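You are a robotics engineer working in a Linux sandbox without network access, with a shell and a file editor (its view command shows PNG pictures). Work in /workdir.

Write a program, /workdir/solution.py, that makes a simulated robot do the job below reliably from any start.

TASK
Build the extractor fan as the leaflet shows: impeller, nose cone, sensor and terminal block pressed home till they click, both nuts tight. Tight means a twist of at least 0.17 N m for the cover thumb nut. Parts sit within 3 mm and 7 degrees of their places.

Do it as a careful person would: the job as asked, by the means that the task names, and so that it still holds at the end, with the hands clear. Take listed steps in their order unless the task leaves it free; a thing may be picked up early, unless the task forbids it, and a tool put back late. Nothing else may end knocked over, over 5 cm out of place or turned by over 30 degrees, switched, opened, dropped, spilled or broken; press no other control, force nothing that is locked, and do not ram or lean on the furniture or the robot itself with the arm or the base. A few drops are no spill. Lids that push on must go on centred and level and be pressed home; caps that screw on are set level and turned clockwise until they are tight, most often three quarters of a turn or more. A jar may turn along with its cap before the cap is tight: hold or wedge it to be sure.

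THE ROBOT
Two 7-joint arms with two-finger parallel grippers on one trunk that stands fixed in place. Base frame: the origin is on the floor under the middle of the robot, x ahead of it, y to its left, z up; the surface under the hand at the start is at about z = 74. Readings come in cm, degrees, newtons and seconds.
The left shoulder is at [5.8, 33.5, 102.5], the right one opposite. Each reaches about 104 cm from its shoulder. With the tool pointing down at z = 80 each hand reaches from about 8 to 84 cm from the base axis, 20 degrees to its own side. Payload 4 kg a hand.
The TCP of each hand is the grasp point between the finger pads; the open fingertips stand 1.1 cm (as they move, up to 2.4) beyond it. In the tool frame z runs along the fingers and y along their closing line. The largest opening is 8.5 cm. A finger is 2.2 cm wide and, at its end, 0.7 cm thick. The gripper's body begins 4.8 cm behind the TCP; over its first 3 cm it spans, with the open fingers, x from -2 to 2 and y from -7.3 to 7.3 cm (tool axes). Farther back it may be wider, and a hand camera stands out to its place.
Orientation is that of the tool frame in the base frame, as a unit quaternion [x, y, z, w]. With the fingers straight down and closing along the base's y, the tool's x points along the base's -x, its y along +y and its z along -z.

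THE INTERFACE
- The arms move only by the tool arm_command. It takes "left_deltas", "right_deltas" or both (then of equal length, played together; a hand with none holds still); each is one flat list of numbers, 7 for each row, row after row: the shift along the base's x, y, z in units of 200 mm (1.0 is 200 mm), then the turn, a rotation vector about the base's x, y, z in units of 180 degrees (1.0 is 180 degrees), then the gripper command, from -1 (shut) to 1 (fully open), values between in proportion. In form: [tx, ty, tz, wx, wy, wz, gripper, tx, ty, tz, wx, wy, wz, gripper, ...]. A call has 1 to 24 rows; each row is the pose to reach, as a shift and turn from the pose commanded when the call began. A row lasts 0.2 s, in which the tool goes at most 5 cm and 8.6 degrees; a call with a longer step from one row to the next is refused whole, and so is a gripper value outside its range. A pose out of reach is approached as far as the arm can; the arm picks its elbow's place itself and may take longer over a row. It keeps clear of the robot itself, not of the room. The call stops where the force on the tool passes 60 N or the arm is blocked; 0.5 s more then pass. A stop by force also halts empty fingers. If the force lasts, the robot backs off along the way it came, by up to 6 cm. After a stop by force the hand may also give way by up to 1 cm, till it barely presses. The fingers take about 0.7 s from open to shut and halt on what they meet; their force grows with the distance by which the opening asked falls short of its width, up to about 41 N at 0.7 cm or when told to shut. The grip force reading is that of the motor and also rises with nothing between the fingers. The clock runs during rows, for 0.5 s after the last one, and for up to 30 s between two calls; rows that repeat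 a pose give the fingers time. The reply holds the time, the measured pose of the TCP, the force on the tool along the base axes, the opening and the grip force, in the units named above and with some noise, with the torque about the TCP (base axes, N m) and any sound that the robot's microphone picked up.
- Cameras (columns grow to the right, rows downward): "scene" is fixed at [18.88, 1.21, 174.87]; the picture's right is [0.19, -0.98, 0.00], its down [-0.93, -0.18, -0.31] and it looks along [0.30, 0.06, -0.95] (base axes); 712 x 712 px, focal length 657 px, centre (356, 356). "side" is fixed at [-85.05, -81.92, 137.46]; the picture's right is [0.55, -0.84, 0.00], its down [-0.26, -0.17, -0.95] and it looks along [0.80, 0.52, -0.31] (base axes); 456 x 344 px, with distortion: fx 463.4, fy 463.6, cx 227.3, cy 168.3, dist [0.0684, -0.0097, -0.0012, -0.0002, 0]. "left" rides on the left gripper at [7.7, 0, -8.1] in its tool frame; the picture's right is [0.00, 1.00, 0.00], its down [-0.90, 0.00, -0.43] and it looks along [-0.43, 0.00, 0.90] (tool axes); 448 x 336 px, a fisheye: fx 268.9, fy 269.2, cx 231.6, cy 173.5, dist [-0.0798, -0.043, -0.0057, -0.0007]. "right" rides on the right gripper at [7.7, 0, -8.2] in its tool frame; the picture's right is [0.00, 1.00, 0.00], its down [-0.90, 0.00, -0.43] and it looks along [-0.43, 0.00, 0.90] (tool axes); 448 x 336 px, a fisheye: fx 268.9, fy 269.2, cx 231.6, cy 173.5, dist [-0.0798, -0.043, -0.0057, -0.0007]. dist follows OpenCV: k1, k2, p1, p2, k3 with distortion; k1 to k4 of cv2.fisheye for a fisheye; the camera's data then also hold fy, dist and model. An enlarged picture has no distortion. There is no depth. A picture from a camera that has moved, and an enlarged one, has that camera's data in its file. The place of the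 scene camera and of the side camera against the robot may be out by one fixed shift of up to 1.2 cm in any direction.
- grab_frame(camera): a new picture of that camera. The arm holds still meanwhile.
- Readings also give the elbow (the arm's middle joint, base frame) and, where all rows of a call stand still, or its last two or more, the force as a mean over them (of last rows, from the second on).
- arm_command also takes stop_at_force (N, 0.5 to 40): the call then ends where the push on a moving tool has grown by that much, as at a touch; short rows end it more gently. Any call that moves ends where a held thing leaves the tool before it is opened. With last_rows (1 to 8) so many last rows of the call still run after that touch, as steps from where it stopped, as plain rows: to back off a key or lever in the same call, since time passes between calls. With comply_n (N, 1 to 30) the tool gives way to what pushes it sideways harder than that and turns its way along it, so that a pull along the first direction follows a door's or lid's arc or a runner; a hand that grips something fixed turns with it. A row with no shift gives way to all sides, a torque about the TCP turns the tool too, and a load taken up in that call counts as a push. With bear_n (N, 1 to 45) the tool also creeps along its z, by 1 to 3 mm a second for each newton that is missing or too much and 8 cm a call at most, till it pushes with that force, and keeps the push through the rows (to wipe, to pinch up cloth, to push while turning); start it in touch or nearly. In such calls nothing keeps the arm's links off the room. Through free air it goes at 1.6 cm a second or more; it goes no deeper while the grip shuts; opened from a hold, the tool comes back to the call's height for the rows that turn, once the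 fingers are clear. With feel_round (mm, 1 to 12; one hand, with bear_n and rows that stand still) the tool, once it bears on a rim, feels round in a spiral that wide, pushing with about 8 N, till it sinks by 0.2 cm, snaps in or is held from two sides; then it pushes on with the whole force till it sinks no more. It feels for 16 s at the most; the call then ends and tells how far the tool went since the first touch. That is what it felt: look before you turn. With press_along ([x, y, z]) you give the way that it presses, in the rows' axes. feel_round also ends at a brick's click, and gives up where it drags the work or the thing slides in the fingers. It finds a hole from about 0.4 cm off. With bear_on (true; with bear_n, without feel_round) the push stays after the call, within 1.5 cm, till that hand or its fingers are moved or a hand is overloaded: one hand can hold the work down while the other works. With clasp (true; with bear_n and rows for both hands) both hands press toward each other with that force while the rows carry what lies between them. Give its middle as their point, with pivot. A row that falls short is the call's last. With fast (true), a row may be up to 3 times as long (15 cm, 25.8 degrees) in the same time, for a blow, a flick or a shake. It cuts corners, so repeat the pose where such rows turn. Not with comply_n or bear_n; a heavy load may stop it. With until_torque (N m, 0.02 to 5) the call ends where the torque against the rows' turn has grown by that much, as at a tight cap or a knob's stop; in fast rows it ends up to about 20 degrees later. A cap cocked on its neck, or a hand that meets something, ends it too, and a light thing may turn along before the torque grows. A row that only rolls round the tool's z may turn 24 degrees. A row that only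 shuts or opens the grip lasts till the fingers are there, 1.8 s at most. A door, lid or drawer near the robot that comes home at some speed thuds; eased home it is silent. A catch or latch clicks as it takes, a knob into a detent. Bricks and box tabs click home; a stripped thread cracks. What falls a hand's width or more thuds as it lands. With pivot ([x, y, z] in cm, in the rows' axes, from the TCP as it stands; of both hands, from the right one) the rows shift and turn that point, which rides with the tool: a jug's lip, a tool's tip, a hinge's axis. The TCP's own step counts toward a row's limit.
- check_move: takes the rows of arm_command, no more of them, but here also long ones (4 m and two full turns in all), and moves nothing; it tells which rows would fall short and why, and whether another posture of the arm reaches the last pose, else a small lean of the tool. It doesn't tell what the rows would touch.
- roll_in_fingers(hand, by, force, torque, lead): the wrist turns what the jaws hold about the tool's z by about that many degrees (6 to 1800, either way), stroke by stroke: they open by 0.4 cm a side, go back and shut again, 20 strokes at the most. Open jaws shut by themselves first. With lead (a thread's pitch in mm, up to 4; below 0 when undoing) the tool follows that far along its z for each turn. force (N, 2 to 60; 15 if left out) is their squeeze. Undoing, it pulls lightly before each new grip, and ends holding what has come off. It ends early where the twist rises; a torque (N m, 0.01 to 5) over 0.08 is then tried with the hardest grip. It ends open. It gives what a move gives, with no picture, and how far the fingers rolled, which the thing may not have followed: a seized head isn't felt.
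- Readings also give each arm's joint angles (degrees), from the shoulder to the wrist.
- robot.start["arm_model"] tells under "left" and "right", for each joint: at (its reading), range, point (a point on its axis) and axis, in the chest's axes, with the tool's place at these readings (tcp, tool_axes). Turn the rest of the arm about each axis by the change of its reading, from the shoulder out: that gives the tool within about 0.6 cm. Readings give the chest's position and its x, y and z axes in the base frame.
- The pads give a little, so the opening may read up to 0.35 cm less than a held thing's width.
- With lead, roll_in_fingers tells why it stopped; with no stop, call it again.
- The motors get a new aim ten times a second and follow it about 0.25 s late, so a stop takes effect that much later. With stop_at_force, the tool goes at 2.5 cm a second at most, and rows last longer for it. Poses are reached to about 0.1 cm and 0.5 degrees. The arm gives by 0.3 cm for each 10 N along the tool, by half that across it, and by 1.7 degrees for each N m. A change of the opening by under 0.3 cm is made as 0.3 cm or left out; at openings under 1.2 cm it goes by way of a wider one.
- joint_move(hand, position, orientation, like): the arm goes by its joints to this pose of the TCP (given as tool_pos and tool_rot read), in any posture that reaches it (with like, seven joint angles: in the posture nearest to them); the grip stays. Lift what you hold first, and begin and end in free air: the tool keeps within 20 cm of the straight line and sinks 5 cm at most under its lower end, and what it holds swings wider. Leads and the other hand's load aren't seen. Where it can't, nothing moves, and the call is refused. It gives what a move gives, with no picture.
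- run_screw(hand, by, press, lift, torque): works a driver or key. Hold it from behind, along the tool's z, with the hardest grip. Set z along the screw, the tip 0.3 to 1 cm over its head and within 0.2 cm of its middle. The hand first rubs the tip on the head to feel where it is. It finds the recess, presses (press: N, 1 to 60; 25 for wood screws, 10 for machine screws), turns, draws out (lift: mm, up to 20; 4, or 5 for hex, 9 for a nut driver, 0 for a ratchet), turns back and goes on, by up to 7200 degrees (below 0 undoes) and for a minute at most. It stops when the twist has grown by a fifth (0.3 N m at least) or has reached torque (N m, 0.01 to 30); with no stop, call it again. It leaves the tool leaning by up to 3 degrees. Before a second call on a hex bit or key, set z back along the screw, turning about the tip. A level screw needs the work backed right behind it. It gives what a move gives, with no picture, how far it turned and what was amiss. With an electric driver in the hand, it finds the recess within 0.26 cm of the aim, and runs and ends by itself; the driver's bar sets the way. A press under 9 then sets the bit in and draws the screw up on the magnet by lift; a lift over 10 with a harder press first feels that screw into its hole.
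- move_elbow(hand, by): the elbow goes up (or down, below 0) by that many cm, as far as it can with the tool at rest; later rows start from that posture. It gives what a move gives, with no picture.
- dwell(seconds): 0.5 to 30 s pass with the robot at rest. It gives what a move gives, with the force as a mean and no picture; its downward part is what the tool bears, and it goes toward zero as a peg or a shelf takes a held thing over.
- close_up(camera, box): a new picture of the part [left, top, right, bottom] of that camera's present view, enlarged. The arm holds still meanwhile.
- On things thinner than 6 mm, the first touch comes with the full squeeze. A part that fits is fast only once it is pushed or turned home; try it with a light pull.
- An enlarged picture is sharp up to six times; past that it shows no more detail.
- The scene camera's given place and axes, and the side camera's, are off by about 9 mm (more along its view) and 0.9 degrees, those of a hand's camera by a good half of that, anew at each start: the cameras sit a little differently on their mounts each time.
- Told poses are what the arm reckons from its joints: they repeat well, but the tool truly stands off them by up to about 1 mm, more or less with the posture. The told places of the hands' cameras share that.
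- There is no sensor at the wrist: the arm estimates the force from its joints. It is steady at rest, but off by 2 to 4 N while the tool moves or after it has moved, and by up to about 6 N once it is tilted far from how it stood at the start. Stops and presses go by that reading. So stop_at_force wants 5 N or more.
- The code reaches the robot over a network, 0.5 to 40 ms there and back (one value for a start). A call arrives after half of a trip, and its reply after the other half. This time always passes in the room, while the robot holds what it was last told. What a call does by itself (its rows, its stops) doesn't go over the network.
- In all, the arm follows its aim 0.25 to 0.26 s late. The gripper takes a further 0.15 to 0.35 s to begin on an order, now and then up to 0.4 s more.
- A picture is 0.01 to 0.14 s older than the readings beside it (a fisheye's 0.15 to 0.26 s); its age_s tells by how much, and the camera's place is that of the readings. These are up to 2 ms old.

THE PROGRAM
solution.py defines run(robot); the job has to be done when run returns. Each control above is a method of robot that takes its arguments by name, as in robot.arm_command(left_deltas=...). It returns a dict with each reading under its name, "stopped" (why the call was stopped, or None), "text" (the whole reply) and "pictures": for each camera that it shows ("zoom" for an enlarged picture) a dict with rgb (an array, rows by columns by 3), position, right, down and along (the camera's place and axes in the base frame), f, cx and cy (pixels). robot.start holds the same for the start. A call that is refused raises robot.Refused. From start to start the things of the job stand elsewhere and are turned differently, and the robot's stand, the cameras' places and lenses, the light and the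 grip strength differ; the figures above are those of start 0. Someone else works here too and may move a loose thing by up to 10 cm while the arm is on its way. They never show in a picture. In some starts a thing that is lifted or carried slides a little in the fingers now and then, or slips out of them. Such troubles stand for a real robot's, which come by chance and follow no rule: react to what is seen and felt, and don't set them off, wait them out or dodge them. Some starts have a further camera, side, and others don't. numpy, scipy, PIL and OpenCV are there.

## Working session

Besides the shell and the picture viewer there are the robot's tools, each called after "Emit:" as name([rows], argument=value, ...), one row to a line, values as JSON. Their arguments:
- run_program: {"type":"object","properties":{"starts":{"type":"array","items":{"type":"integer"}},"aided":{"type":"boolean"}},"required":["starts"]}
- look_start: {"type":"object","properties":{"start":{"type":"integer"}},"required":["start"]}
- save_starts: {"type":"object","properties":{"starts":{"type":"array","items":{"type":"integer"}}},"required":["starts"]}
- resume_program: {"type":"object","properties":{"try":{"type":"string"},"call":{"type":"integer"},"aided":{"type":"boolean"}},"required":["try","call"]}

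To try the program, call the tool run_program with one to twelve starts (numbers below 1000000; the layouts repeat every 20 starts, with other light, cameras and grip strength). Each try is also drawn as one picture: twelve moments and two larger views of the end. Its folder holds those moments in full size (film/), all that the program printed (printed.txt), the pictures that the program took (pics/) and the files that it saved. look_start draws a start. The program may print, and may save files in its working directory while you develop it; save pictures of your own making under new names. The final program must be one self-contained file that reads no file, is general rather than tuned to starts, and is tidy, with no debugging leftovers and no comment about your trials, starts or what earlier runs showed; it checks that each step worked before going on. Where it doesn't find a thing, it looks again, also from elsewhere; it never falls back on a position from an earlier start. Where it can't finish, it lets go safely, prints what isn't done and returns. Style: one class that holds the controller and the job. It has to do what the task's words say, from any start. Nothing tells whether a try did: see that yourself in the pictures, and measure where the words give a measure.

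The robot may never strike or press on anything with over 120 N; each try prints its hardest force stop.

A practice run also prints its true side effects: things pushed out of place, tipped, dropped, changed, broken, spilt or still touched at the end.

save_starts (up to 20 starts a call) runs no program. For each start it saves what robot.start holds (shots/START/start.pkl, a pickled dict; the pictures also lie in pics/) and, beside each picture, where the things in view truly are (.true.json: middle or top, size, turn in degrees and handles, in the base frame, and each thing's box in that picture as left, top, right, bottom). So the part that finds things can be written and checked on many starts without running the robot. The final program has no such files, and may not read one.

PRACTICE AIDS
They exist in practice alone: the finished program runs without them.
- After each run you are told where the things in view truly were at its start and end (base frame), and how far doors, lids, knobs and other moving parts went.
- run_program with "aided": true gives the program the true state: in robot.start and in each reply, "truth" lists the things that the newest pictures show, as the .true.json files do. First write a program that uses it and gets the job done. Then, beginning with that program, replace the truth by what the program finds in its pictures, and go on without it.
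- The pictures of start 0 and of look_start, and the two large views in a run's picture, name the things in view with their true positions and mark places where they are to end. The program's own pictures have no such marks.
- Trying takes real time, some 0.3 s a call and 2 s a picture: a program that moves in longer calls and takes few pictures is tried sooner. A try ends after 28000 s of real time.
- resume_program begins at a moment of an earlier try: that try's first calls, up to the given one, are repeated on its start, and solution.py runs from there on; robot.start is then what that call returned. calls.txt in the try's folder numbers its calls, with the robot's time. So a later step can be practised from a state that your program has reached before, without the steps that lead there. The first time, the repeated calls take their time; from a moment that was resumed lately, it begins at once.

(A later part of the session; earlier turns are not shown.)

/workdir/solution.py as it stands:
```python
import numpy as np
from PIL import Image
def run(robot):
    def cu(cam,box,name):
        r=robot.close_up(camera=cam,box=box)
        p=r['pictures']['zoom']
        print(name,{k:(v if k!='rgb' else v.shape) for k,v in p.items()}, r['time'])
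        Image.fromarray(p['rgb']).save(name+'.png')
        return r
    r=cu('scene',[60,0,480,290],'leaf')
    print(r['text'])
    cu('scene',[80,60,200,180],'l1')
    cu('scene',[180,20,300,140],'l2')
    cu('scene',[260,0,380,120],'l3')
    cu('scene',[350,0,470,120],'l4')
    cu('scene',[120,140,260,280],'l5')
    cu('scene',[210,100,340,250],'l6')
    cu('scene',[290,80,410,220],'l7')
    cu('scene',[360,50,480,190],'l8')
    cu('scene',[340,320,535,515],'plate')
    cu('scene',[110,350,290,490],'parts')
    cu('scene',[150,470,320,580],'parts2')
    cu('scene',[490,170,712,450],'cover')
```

View /workdir/m4.png

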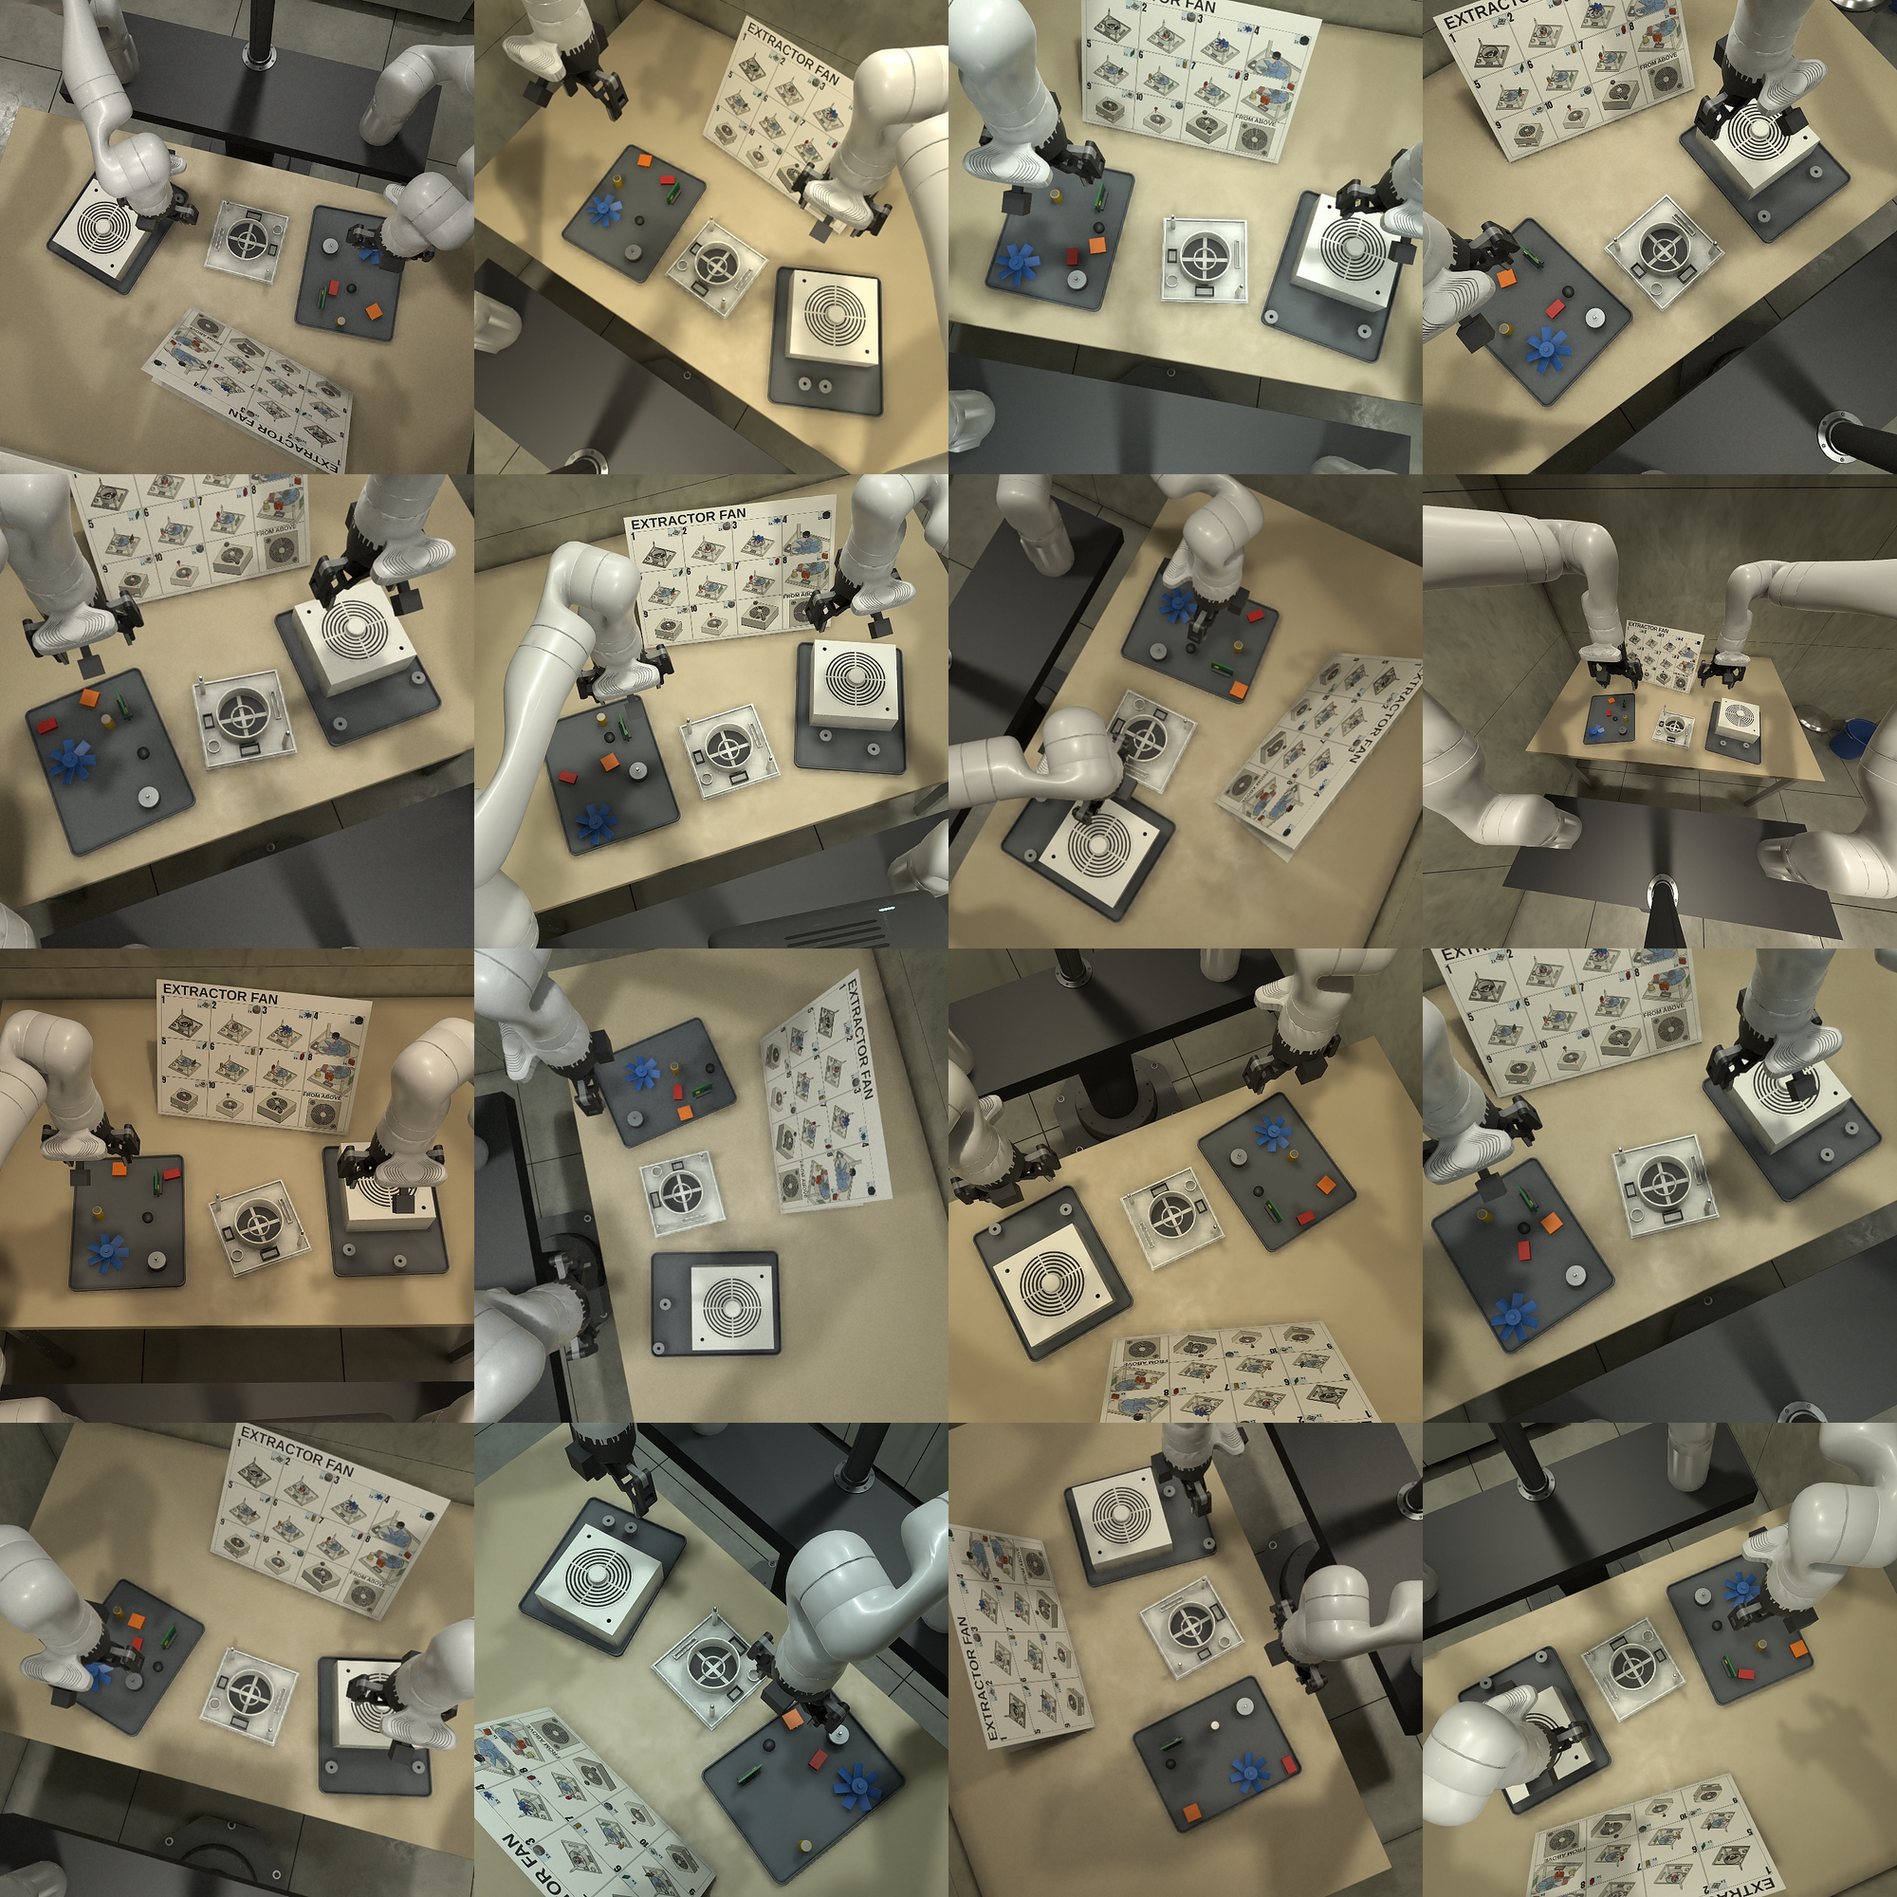

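Emit:
run_program(starts=[1], aided=true)

```text
start 1: the program crashed; ended at 0 s after 1 calls; force stops 0; side effects: none; picture: runs/002_start1/film.png
truly, at the start (base frame, cm): fan back plate middle [50.8, 11.0, 78.1], turned -95.0 degrees; fan motor middle [43.3, 33.7, 76.3], turned -25.0 degrees; timer board middle [61.0, 31.6, 76.5], turned -90.0 degrees; capacitor middle [62.5, 39.3, 76.3], turned 84.0 degrees; fan cover middle [58.5, -13.8, 78.6], turned -91.0 degrees; impeller middle [49.1, 43.3, 75.7], turned 74.0 degrees; nose cone middle [53.6, 34.5, 75.1], turned 93.0 degrees; humidity sensor middle [60.9, 35.0, 75.0], turned -171.0 degrees; terminal block middle [64.5, 45.8, 75.0], turned 81.0 degrees; cover thumb nut middle [42.9, -12.6, 75.5], turned -32.0 degrees; cover thumb nut middle [42.1, -3.7, 75.5], turned 138.0 degrees; fan parts tray middle [53.6, 37.6, 74.7], turned -90.0 degrees; fan cover tray middle [55.0, -13.7, 74.6], turned -91.0 degrees
truly, at the end (base frame, cm): fan back plate middle [50.8, 11.0, 78.1], turned -95.0 degrees; fan motor middle [43.3, 33.7, 76.3], turned -25.0 degrees; timer board middle [61.0, 31.6, 76.5], turned -90.0 degrees; capacitor middle [62.5, 39.3, 76.3], turned 84.0 degrees; fan cover middle [58.5, -13.8, 78.6], turned -91.0 degrees; impeller middle [49.1, 43.3, 75.7], turned 74.0 degrees; nose cone middle [53.6, 34.5, 75.1], turned 93.0 degrees; humidity sensor middle [60.9, 35.0, 75.0], turned -171.0 degrees; terminal block middle [64.5, 45.8, 75.0], turned 81.0 degrees; cover thumb nut middle [42.9, -12.6, 75.5], turned -32.0 degrees; cover thumb nut middle [42.1, -3.7, 75.5], turned 138.0 degrees; fan parts tray middle [53.6, 37.6, 74.7], turned -90.0 degrees; fan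 cover tray middle [55.0, -13.7, 74.6], turned -91.0 degrees
Traceback (most recent call last):
  File "solution.py", line 10, in run
    r=cu('scene',[60,0,480,290],'leaf')
  File "solution.py", line 7, in cu
    print(name,{k:(v if k!='rgb' else v.shape) for k,v in p.items()}, r['time'])
                                                                      ~^^^^^^^^
KeyError: 'time'
```

```bash
cd /workdir; sed -i "s/, r\['time'\])/, list(r.keys()))/" solution.py; ls runs/*
```

```text
calls.txt
film
film.png
pics
printed.txt
solution.py
```

Emit:
run_program(starts=[1], aided=true)

```text
start 1: the program ran to its end; ended at 4 s after 13 calls; force stops 0; side effects: none; picture: runs/003_start1/film.png
truly, at the start (base frame, cm): fan back plate middle [50.8, 11.0, 78.1], turned -95.0 degrees; fan motor middle [43.3, 33.7, 76.3], turned -25.0 degrees; timer board middle [61.0, 31.6, 76.5], turned -90.0 degrees; capacitor middle [62.5, 39.3, 76.3], turned 84.0 degrees; fan cover middle [58.5, -13.8, 78.6], turned -91.0 degrees; impeller middle [49.1, 43.3, 75.7], turned 74.0 degrees; nose cone middle [53.6, 34.5, 75.1], turned 93.0 degrees; humidity sensor middle [60.9, 35.0, 75.0], turned -171.0 degrees; terminal block middle [64.5, 45.8, 75.0], turned 81.0 degrees; cover thumb nut middle [42.9, -12.6, 75.5], turned -32.0 degrees; cover thumb nut middle [42.1, -3.7, 75.5], turned 138.0 degrees; fan parts tray middle [53.6, 37.6, 74.7], turned -90.0 degrees; fan cover tray middle [55.0, -13.7, 74.6], turned -91.0 degrees
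truly, at the end (base frame, cm): fan back plate middle [50.8, 11.0, 78.1], turned -95.0 degrees; fan motor middle [43.3, 33.7, 76.3], turned -25.0 degrees; timer board middle [61.0, 31.6, 76.5], turned -90.0 degrees; capacitor middle [62.5, 39.3, 76.3], turned 84.0 degrees; fan cover middle [58.5, -13.8, 78.6], turned -91.0 degrees; impeller middle [49.1, 43.3, 75.7], turned 74.0 degrees; nose cone middle [53.6, 34.5, 75.1], turned 93.0 degrees; humidity sensor middle [60.9, 35.0, 75.0], turned -171.0 degrees; terminal block middle [64.5, 45.8, 75.0], turned 81.0 degrees; cover thumb nut middle [42.9, -12.6, 75.5], turned -32.0 degrees; cover thumb nut middle [42.1, -3.7, 75.5], turned 138.0 degrees; fan parts tray middle [53.6, 37.6, 74.7], turned -90.0 degrees; fan cover tray middle [55.0, -13.7, 74.6], turned -91.0 degrees
 of its own', 'truth', 'pictures']
l6 {'position': array([ 37.71,  28.46, 173.27]), 'right': array([-0.3884, -0.9215,  0.    ]), 'down': array([-0.8916,  0.3758, -0.2527]), 'along': array([ 0.2329, -0.0982, -0.9675]), 'f': 3795.9, 'cx': 740.5, 'cy': 1215.1, 'age_s': 0.088, 'rgb': (712, 712, 3)} ['stopped', 'text', '4.75 times; it has an f, cx and cy of its own', 'truth', 'pictures']
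l7 {'position': array([ 37.71,  28.46, 173.27]), 'right': array([-0.3884, -0.9215,  0.    ]), 'down': array([-0.8916,  0.3758, -0.2527]), 'along': array([ 0.2329, -0.0982, -0.9675]), 'f': 4067.1, 'cx': 386.5, 'cy': 1403.7, 'age_s': 0.099, 'rgb': (712, 712, 3)} ['stopped', 'text', '5.09 times; it has an f, cx and cy of its own', 'truth', 'pictures']
l8 {'position': array([ 37.71,  28.46, 173.27]), 'right': array([-0.3884, -0.9215,  0.    ]), 'down': array([-0.8916,  0.3758, -0.2527]), 'along': array([ 0.2329, -0.0982, -0.9675]), 'f': 4067.1, 'cx': 30.5, 'cy': 1556.2, 'age_s': 0.113, 'rgb': (712, 712, 3)} ['stopped', 'text', '5.09 times; it has an f, cx and cy of its own', 'truth', 'pictures']
plate {'position': array([ 37.71,  28.46, 173.27]), 'right': array([-0.3884, -0.9215,  0.    ]), 'down': array([-0.8916,  0.3758, -0.2527]), 'along': array([ 0.2329, -0.0982, -0.9675]), 'f': 2920.0, 'cx': 58.4, 'cy': 131.4, 'age_s': 0.09, 'rgb': (712, 712, 3)} ['stopped', 'text', '3.65 times; it has an f, cx and cy of its own', 'truth', 'pictures']
parts {'position': array([ 37.71,  28.46, 173.27]), 'right': array([-0.3884, -0.9215,  0.    ]), 'down': array([-0.8916,  0.3758, -0.2527]), 'along': array([ 0.2329, -0.0982, -0.9675]), 'f': 3163.3, 'cx': 973.1, 'cy': 102.8, 'age_s': 0.091, 'rgb': (712, 712, 3)} ['stopped', 'text', '3.96 times; it has an f, cx and cy of its own', 'truth', 'pictures']
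parts2 {'position': array([ 37.71,  28.46, 173.27]), 'right': array([-0.3884, -0.9215,  0.    ]), 'down': array([-0.8916,  0.3758, -0.2527]), 'along': array([ 0.2329, -0.0982, -0.9675]), 'f': 3349.4, 'cx': 862.8, 'cy': -351.8, 'age_s': 0.109, 'rgb': (712, 712, 3)} ['stopped', 'text', '4.19 times; it has an f, cx and cy of its own', 'truth', 'pictures']
cover {'position': array([ 37.71,  28.46, 173.27]), 'right': array([-0.3884, -0.9215,  0.    ]), 'down': array([-0.8916,  0.3758, -0.2527]), 'along': array([ 0.2329, -0.0982, -0.9675]), 'f': 2033.5, 'cx': -193.3, 'cy': 473.0, 'age_s': 0.093, 'rgb': (712, 712, 3)} ['stopped', 'text', '2.54 times; it has an f, cx and cy of its own', 'truth', 'pictures']
```

```bash
cd /workdir; ls runs/003_start1 runs/003_start1/pics; cat runs/003_start1/calls.txt; head -c 1500 runs/003_start1/printed.txt; cat > mont.py <<'E'
import sys
from PIL import Image, ImageDraw
out,cols,size=sys.argv[1],int(sys.argv[2]),int(sys.argv[3])
fs=sys.argv[4:]
ims=[Image.open(f).convert('RGB') for f in fs]
w=size;h=max(int(size*i.size[1]/i.size[0]) for i in ims)
rows=(len(ims)+cols-1)//cols
M=Image.new('RGB',(w*cols,h*rows))
for k,i in enumerate(ims):
    i=i.resize((w,int(w*i.size[1]/i.size[0])),Image.LANCZOS)
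    ImageDraw.Draw(i).text((3,3),fs[k].split('/')[-1],fill=(255,255,0))
    M.paste(i,((k%cols)*w,(k//cols)*h))
M.save(out)
E
cd runs/003_start1; python3 ../../mont.py ../../v.png 2 712 l1.png l2.png l3.png l4.png;  python3 ../../mont.py ../../v2.png 2 712 l5.png l6.png l7.png l8.png; python3 ../../mont.py ../../v3.png 2 712 plate.png parts.png parts2.png cover.png
```

```text
runs/003_start1:
calls.txt
cover.png
film
film.png
l1.png
l2.png
l3.png
l4.png
l5.png
l6.png
l7.png
l8.png
leaf.png
parts.png
parts2.png
pics
plate.png
printed.txt
solution.py

runs/003_start1/pics:
000_left.json
000_left.png
000_right.json
000_right.png
000_scene.json
000_scene.png
000_side.json
000_side.png
001_zoom.json
001_zoom.png
002_zoom.json
002_zoom.png
003_zoom.json
003_zoom.png
004_zoom.json
004_zoom.png
005_zoom.json
005_zoom.png
006_zoom.json
006_zoom.png
007_zoom.json
007_zoom.png
008_zoom.json
008_zoom.png
009_zoom.json
009_zoom.png
010_zoom.json
010_zoom.png
011_zoom.json
011_zoom.png
012_zoom.json
012_zoom.png
013_zoom.json
013_zoom.png
1 0.1 s close_up
2 0.3 s close_up
3 0.7 s close_up
4 1.0 s close_up
5 1.3 s close_up
6 1.6 s close_up
7 1.9 s close_up
8 2.2 s close_up
9 2.5 s close_up
10 2.8 s close_up
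11 3.1 s close_up
12 3.4 s close_up
13 3.8 s close_up
leaf {'position': array([ 37.71,  28.46, 173.27]), 'right': array([-0.3884, -0.9215,  0.    ]), 'down': array([-0.8916,  0.3758, -0.2527]), 'along': array([ 0.2329, -0.0982, -0.9675]), 'f': 1355.7, 'cx': 501.8, 'cy': 603.5, 'age_s': 0.087, 'rgb': (712, 712, 3)} ['stopped', 'text', '1.70 times; it has an f, cx and cy of its own', 'truth', 'pictures']
1.70 times; it has an f, cx and cy of its own
l1 {'position': array([ 37.71,  28.46, 173.27]), 'right': array([-0.3884, -0.9215,  0.    ]), 'down': array([-0.8916,  0.3758, -0.2527]), 'along': array([ 0.2329, -0.0982, -0.9675]), 'f': 4744.9, 'cx': 1637.6, 'cy': 1756.3, 'age_s': 0.101, 'rgb': (712, 712, 3)} ['stopped', 'text', '5.93 times; it has an f, cx and cy of its own', 'truth', 'pictures']
l2 {'position': array([ 37.71,  28.46, 173.27]), 'right': array([-0.3884, -0.9215,  0.    ]), 'down': array([-0.8916,  0.3758, -0.2527]), 'along': array([ 0.2329, -0.0982, -0.9675]), 'f': 4744.9, 'cx': 1044.3, 'cy': 1993.6, 'age_s': 0.089, 'rgb': (712, 712, 3)} ['stopped', 'text', '5.93 times; it has an f, cx and cy of its own', 'truth', 'pictures']
l3 {'position': array([ 37.71,  28.46, 173.27]), 'right': array([-0.3884, -0.9215,  0.    ]), 'down': array([-0.8916,  0.3758, -0.2527]), 'along': array([ 0.2329, -0.0982, -0.9675]), 'f': 4744.9, 'cx': 569.6, 'cy': 2112.3, 'age_s': 0.109, 'rgb': (712, 712, 3)} ['stopped', 'text', '5.93 times; it has an f, cx and cy of its own', 'truth', 'pictures']
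l4 {'position': array([ 37.71,  28.46, 173.27])
```

View /workdir/v.png

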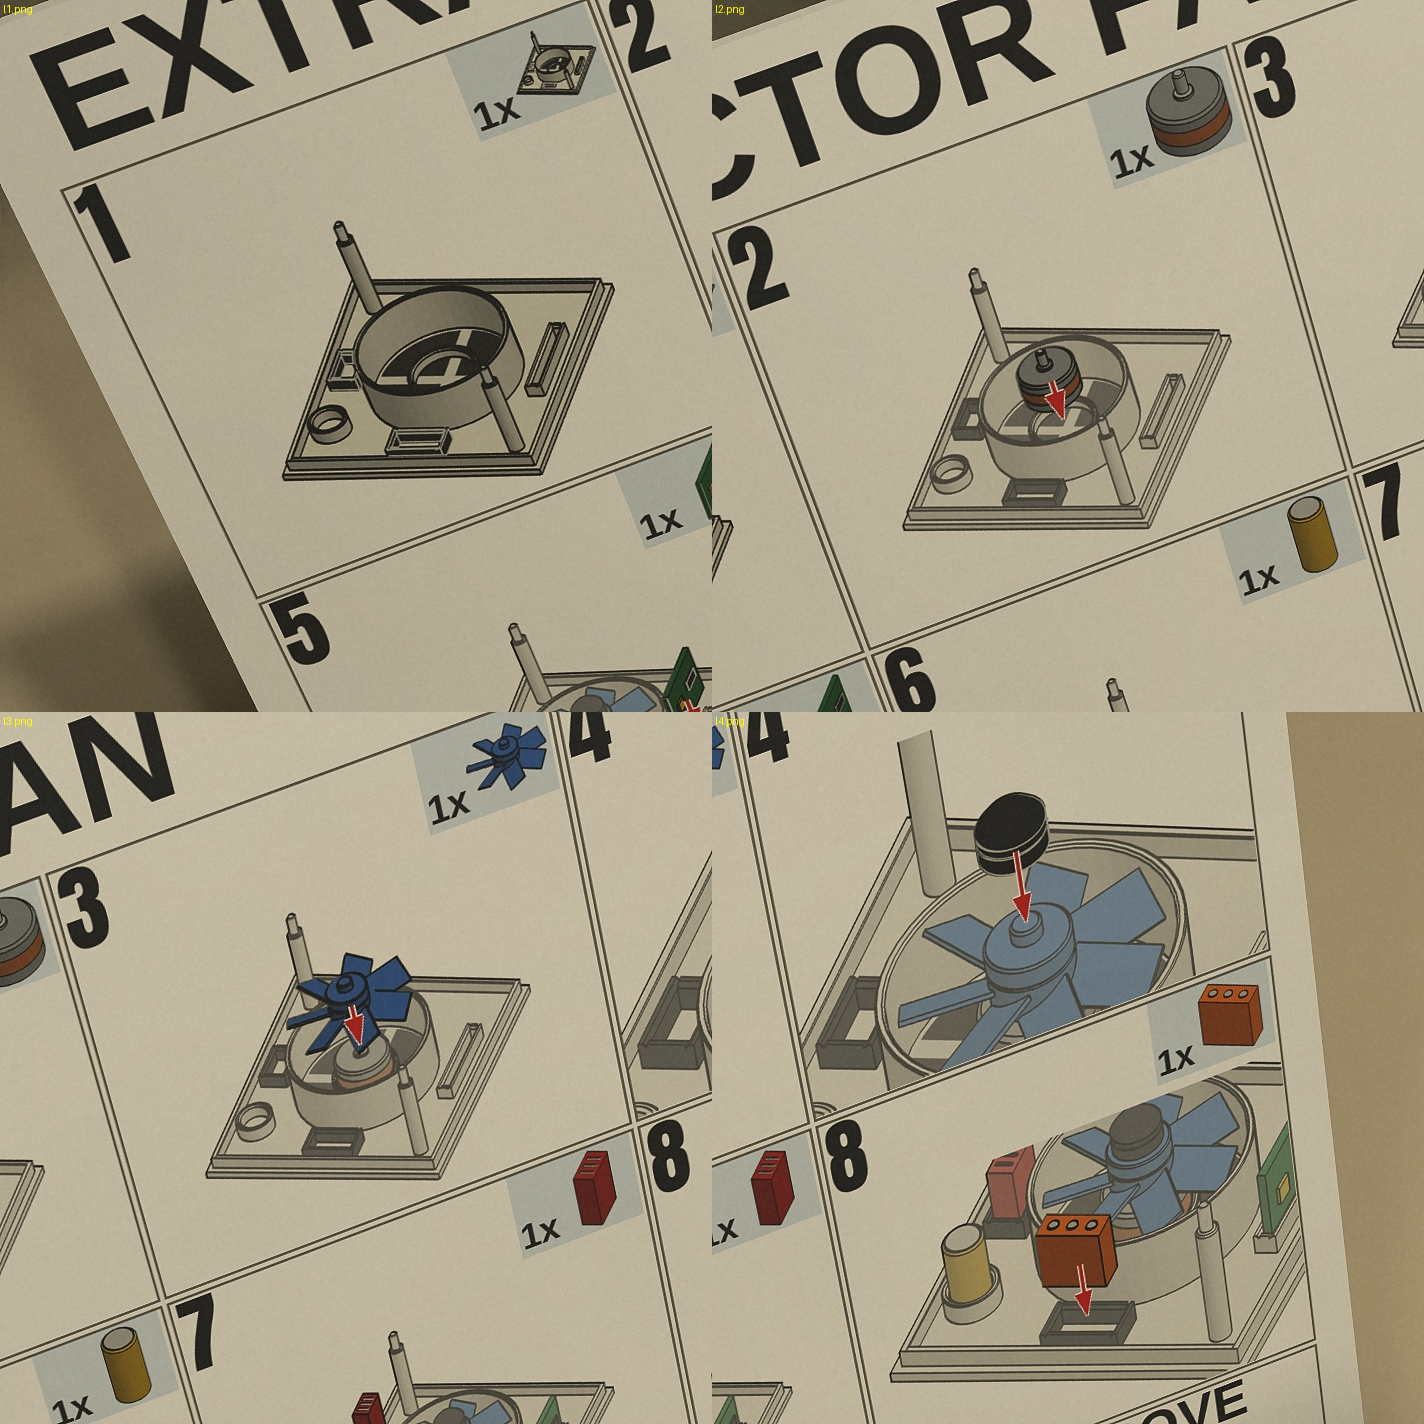

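View /workdir/v2.png

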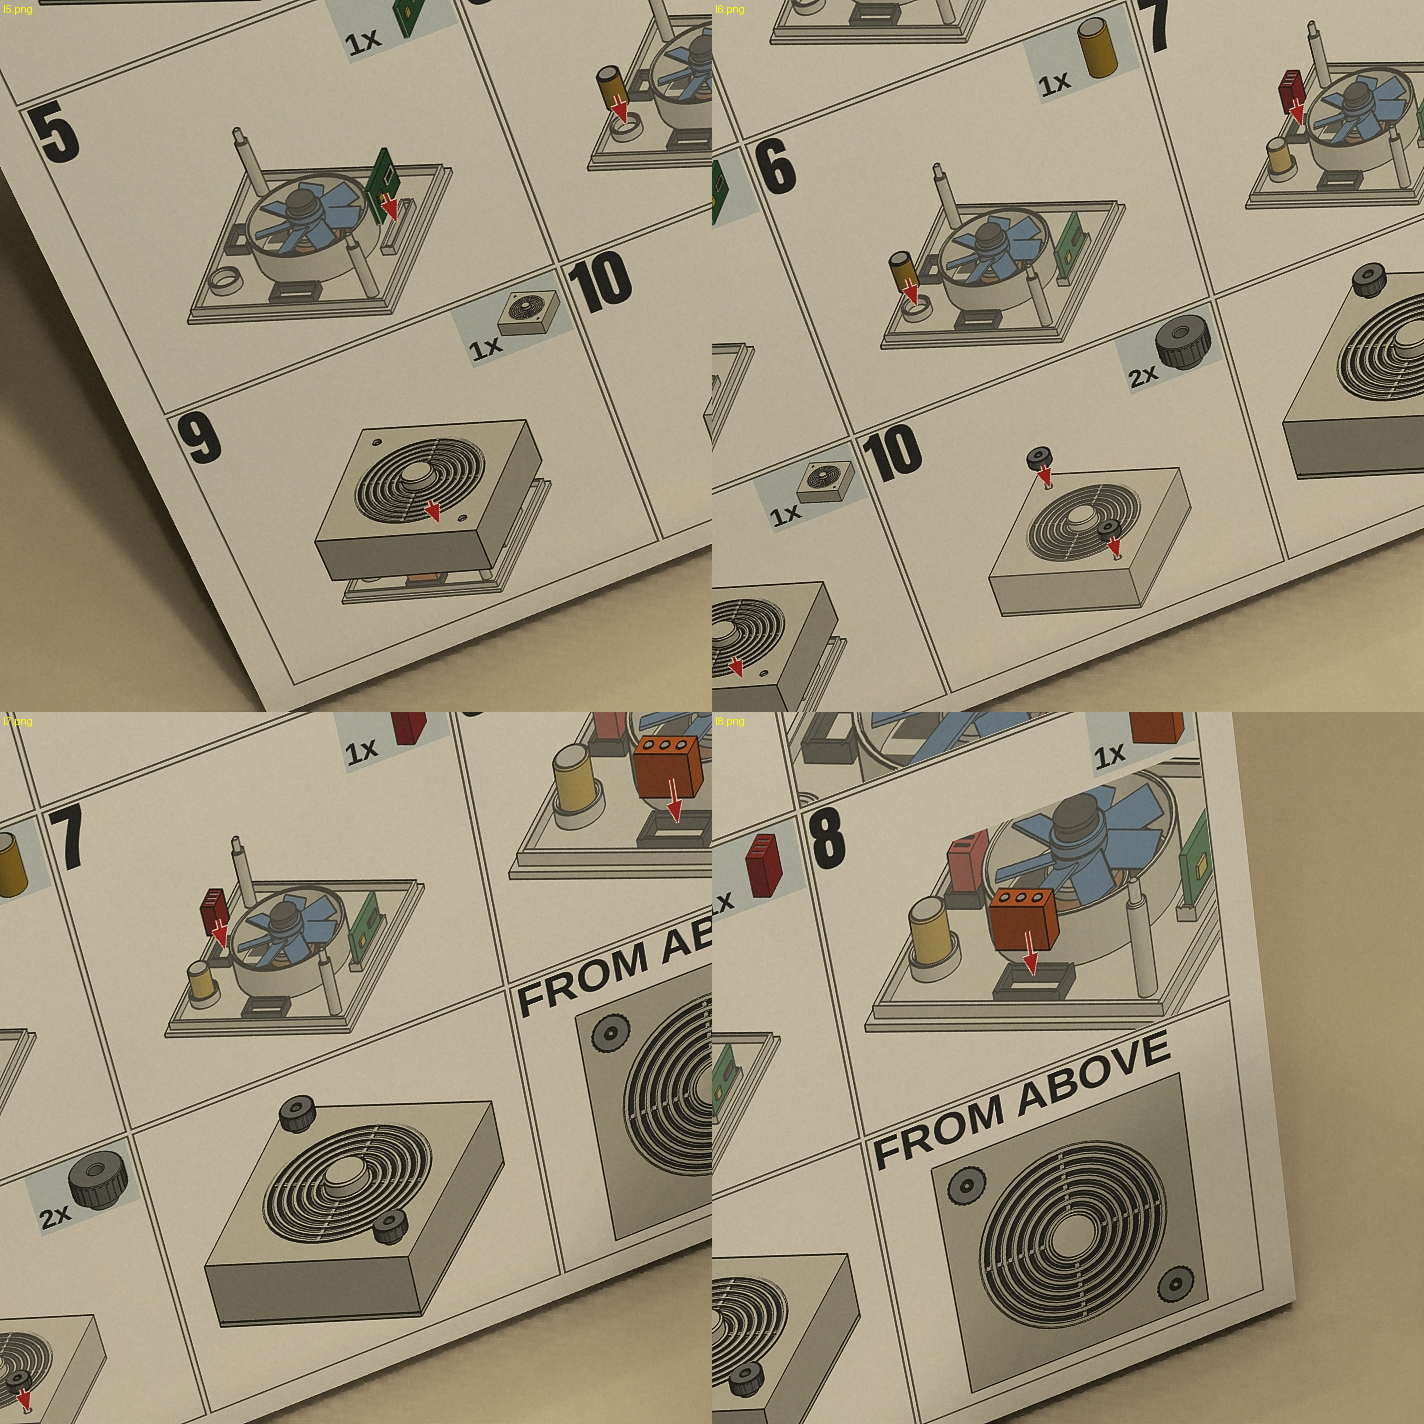

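View /workdir/v3.png

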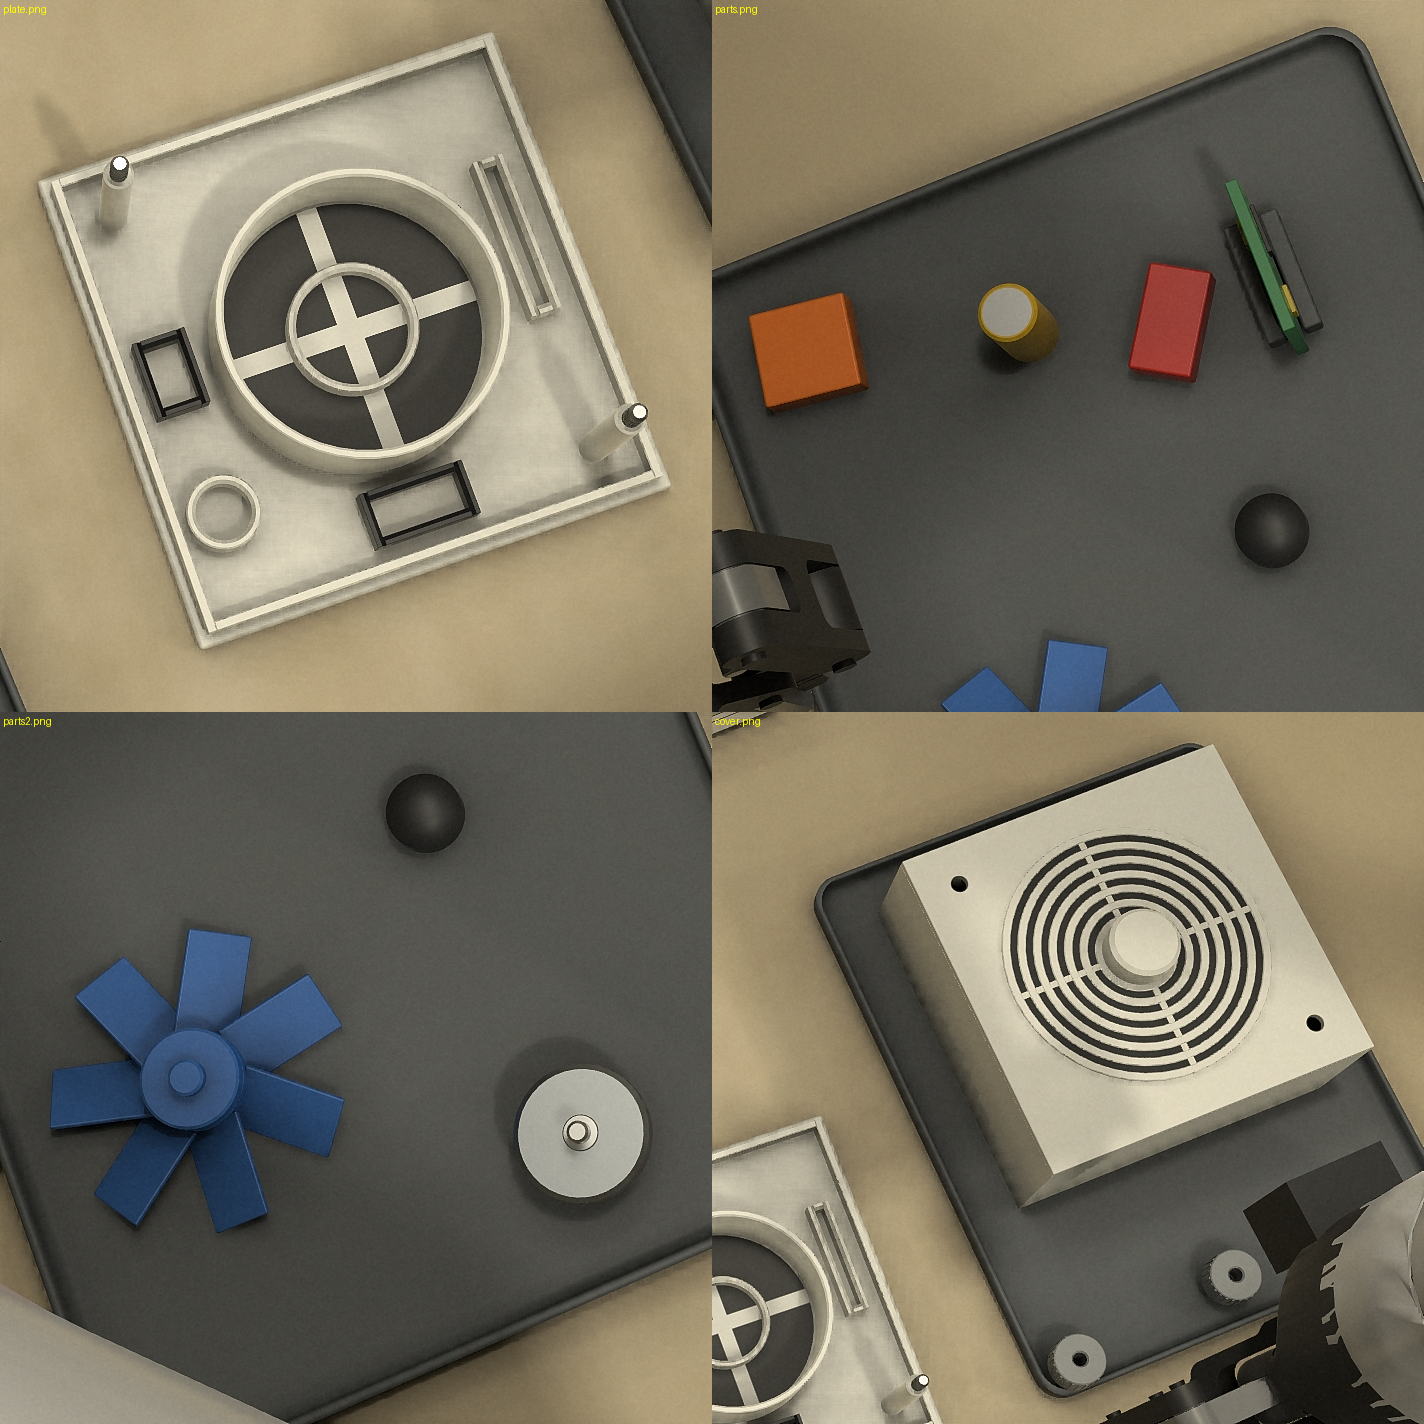

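```bash
mkdir -p /workdir/dev; cd /workdir/dev; cat > base.py <<'E'
import numpy as np, pickle, cv2
from scipy.spatial.transform import Rotation as Rot
from PIL import Image
DOWN=np.array([[-1.,0,0],[0,1,0],[0,0,-1]])
def Rz(a): return Rot.from_euler('z',a,degrees=True).as_matrix()
def Ry(a): return Rot.from_euler('y',a,degrees=True).as_matrix()
def Rx(a): return Rot.from_euler('x',a,degrees=True).as_matrix()
def ori(yaw=0,pitch=0,roll=0): return Rz(yaw)@Ry(pitch)@Rx(roll)@DOWN
class B:
    def __init__(s,robot):
        s.r=robot; s.last=dict(robot.start); s.g={'left':1.,'right':1.}; s.log=[]
        for h in s.g:
            if s.last[h+'_opening']<8.3: s.g[h]=-1 if s.last[h+'_gripper_force']>10 else s.last[h+'_opening']/4.25-1
    def upd(s,r):
        s.last.update(r); return r
    def pose(s,h): return np.array(s.last[h+'_tool_pos'],float),Rot.from_quat(s.last[h+'_tool_rot']).as_matrix()
    def move(s,h,p=None,R=None,g=None,step=4.,astep=8.,hold=0,**kw):
        p0,R0=s.pose(h)
        p=p0 if p is None else np.array(p,float); R=R0 if R is None else R
        if g is not None: s.g[h]=g
        d=p-p0; w=Rot.from_matrix(R@R0.T).as_rotvec(degrees=True)
        n=max(1,int(np.ceil(max(np.linalg.norm(d)/step,np.linalg.norm(w)/astep))))
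        k=0
        while k<n:
            m=min(24-hold,n-k); rows=[]
            for i in list(range(1,m+1))+([m]*hold if k+m==n else []):
                rows+=list(d*i/n/20)+list(w*i/n/180)+[s.g[h]]
            r=s.upd(s.r.arm_command(**{h+'_deltas':[float(x) for x in rows]},**kw)); k+=m
            if r['stopped']: print('STOP',r['stopped']); break
        return r
    def state(s):
        return {k:v for k,v in s.last.items() if k not in('pictures','arm_model','text')}
    def shot(s,cam,name,box=None):
        r=s.r.grab_frame(camera=cam) if box is None else s.r.close_up(camera=cam,box=[int(round(b)) for b in box])
        p=dict(list(r['pictures'].values())[0]); p['state']=s.state(); p['cam']=cam; p['box']=box; p['truth']=r.get('truth')
        Image.fromarray(p['rgb']).save(name+'.png'); pickle.dump(p,open(name+'.pkl','wb'))
        return p
    def campose(s,h):
        p,R=s.pose(h)
        Rc=np.array([[0,1,0],[-.9028,0,-.43],[-.43,0,.9028]]).T
        return p+R@np.array([7.7,0,-8.1]),R@Rc
    def pix(s,h,X):
        c,Rc=s.campose(h); v=Rc.T@(np.array(X)-c)
        r=np.hypot(v[0],v[1]); th=np.arctan2(r,v[2]); k=[-0.0798,-0.043,-0.0057,-0.0007]
        td=th*(1+k[0]*th**2+k[1]*th**4+k[2]*th**6+k[3]*th**8)
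        return np.array([231.6+268.9*td*v[0]/max(r,1e-9),173.5+269.2*td*v[1]/max(r,1e-9)]),np.linalg.norm(v)
    def zoom(s,h,X,size,name):
        u,d=s.pix(h,X); w=max(268.9*size/d/2,20)
        return s.shot(h,name,[max(0,u[0]-w*4/3),max(0,u[1]-w),min(448,u[0]+w*4/3),min(336,u[1]+w)])
    def look(s,h,X,dist,yaw=0,pitch=0,roll=0):
        R=ori(yaw,pitch,roll)
        c=np.array(X)-dist*(R@np.array([-.43,0,.9028]))
        return s.move(h,c-R@np.array([7.7,0,-8.1]),R,hold=2)
    def truth(s,name):
        return [t for t in s.r.start['truth'] if t['name']==name]
E
cat > e1.py <<'E'
def run(robot):
    b=B(robot)
    print(robot.start['truth'])
    P=np.array([50.8,11,75.5])
    r=b.move('right',[40,-25,105]); print(r['text']); print(r.keys(),r['pictures'].keys())
    r=b.look('left',P,30,0); print(r['text']); print(r.keys(),r['pictures'].keys())
    b.shot('left','a0')
    b.zoom('left',P,22,'a1')
    b.shot('left','f0',[0,170,224,336])
    b.shot('left','f1',[224,170,448,336])
    b.move('left',g=-0.5,hold=6)
    b.shot('left','f2',[112,170,336,336])
    b.shot('left','f3')
    r=b.move('left',g=-1,hold=6); print(r['text'])
    b.shot('left','f4',[160,220,300,325])
    b.move('left',g=1,hold=6)
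    for i,(yaw,pitch) in enumerate([(-45,0),(-90,0),(-90,-20),(0,-20),(0,25),(45,0),(90,0)]):
        r=b.look('left',P,30,yaw,pitch); print(yaw,pitch,r['left_joint angles'],r['left_tool_pos'],r['left_tool_rot'],r['left_ft_force'])
        b.zoom('left',P,22,f'p{i}')
E
cat base.py e1.py > ../solution.py
```

```text
(no output)
```

Emit:
run_program(starts=[1], aided=true)

```text
start 1: the program ran to its end; ended at 27 s after 26 calls; force stops 0; side effects: none; picture: runs/004_start1/film.png
truly, at the start (base frame, cm): fan back plate middle [50.8, 11.0, 78.1], turned -95.0 degrees; fan motor middle [43.3, 33.7, 76.3], turned -25.0 degrees; timer board middle [61.0, 31.6, 76.5], turned -90.0 degrees; capacitor middle [62.5, 39.3, 76.3], turned 84.0 degrees; fan cover middle [58.5, -13.8, 78.6], turned -91.0 degrees; impeller middle [49.1, 43.3, 75.7], turned 74.0 degrees; nose cone middle [53.6, 34.5, 75.1], turned 93.0 degrees; humidity sensor middle [60.9, 35.0, 75.0], turned -171.0 degrees; terminal block middle [64.5, 45.8, 75.0], turned 81.0 degrees; cover thumb nut middle [42.9, -12.6, 75.5], turned -32.0 degrees; cover thumb nut middle [42.1, -3.7, 75.5], turned 138.0 degrees; fan parts tray middle [53.6, 37.6, 74.7], turned -90.0 degrees; fan cover tray middle [55.0, -13.7, 74.6], turned -91.0 degrees
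truly, at the end (base frame, cm): fan back plate middle [50.8, 11.0, 78.1], turned -95.0 degrees; fan motor middle [43.3, 33.7, 76.3], turned -25.0 degrees; timer board middle [61.0, 31.6, 76.5], turned -90.0 degrees; capacitor middle [62.5, 39.3, 76.3], turned 84.0 degrees; fan cover middle [58.5, -13.8, 78.6], turned -91.0 degrees; impeller middle [49.1, 43.3, 75.7], turned 74.0 degrees; nose cone middle [53.6, 34.5, 75.1], turned 93.0 degrees; humidity sensor middle [60.9, 35.0, 75.0], turned -171.0 degrees; terminal block middle [64.5, 45.8, 75.0], turned 81.0 degrees; cover thumb nut middle [42.9, -12.6, 75.5], turned -32.0 degrees; cover thumb nut middle [42.1, -3.7, 75.5], turned 138.0 degrees; fan cover tray middle [55.0, -13.7, 74.6], turned -91.0 degrees; fan parts tray middle [53.6, 37.6, 74.7], turned -90.0 degrees; fan leaflet middle [89.5, 14.2, 87.3], turned -90.0 degrees
orque: [0.27, 0.02, -0.23]
right_opening: 8.51
right_gripper_force: 0.0
right_joint angles: [16.5, 6.2, 3.9, 99.2, -0.4, 74.6, 167.5]
right_elbow: [10.5, -32.2, 144.32]
left joints allow a turn about the tool's z of: [360.0, -20.0]
chest position: [-0.0, 0.0, 102.49]
chest axes: [[1.0, 0.0, 0.0], [0.0, 1.0, 0.0], [0.0, 0.0, 1.0]]
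dict_keys(['stopped', 'text', 'time', 'left_tool_pos', 'left_tool_rot', 'left_ft_force', 'left_mean force', 'left_ft_torque', 'left_opening', 'left_gripper_force', 'left_joint angles', 'left_elbow', 'right_tool_pos', 'right_tool_rot', 'right_ft_force', 'right_mean force', 'right_ft_torque', 'right_opening', 'right_gripper_force', 'right_joint angles', 'right_elbow', "left joints allow a turn about the tool's z of", 'chest position', 'chest axes', 'truth', 'pictures']) dict_keys([])
time: 10.7
left_tool_pos: [45.57, 11.0, 94.45]
left_tool_rot: [-0.001, 1.0, 0.0, 0.0]
left_ft_force: [-0.1, 0.9, 0.1]
left_mean force: [-0.06, 0.86, 0.18]
left_ft_torque: [-0.13, -0.02, -0.1]
left_opening: 0.0
left_gripper_force: 31.9
left_joint angles: [71.8, 40.6, 73.1, 95.6, -40.2, 74.7, -171.2]
left_elbow: [15.59, 6.91, 134.02]
right_tool_pos: [40.0, -24.97, 105.0]
right_tool_rot: [-0.001, 1.0, 0.0, 0.0]
right_ft_force: [-0.3, -1.2, -1.2]
right_mean force: [-0.35, -1.16, -1.15]
right_ft_torque: [0.28, 0.04, -0.25]
right_opening: 8.51
right_gripper_force: 0.0
right_joint angles: [16.5, 6.2, 3.9, 99.2, -0.4, 74.6, 167.5]
right_elbow: [10.5, -32.2, 144.32]
left joints allow a turn about the tool's z of: [360.0, -20.0]
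chest position: [-0.0, 0.0, 102.49]
chest axes: [[1.0, 0.0, 0.0], [0.0, 1.0, 0.0], [0.0, 0.0, 1.0]]
-45 0 [61.9, 34.1, 60.5, 95.8, -31.7, 69.2, -128.4] [47.18, 14.66, 94.5] [0.385, 0.923, -0.002, -0.001] [-0.8, -0.3, -0.4]
-90 0 [50.6, 33.5, 48.4, 90.3, -26.2, 68.1, -87.2] [50.75, 16.26, 94.48] [0.706, 0.708, 0.001, 0.0] [-0.2, -0.4, 0.8]
-90 -20 [26.0, 31.3, 38.7, 100.5, -43.6, 65.3, -57.9] [50.81, 22.35, 91.52] [0.697, 0.695, -0.121, 0.124] [-0.2, -0.2, -0.1]
0 -20 [103.1, 37.5, 88.7, 124.5, -47.9, 42.6, -168.6] [39.43, 10.95, 91.6] [-0.001, 0.984, -0.001, 0.176] [1.0, -0.4, -1.2]
0 25 [40.8, 62.1, 68.6, 49.1, -53.6, 117.5, -175.4] [53.78, 11.17, 94.85] [0.0, 0.978, 0.001, -0.207] [0.2, -0.6, 0.9]
45 0 [49.8, 65.1, 86.9, 61.7, -63.4, 117.5, -175.6] [52.16, 10.35, 94.61] [-0.083, 0.983, 0.001, -0.163] [1.9, 0.1, 0.5]
90 0 [50.1, 64.9, 87.0, 62.7, -63.4, 116.9, -175.5] [52.11, 10.4, 94.56] [-0.088, 0.983, -0.003, -0.159] [1.8, -0.3, 0.6]
```

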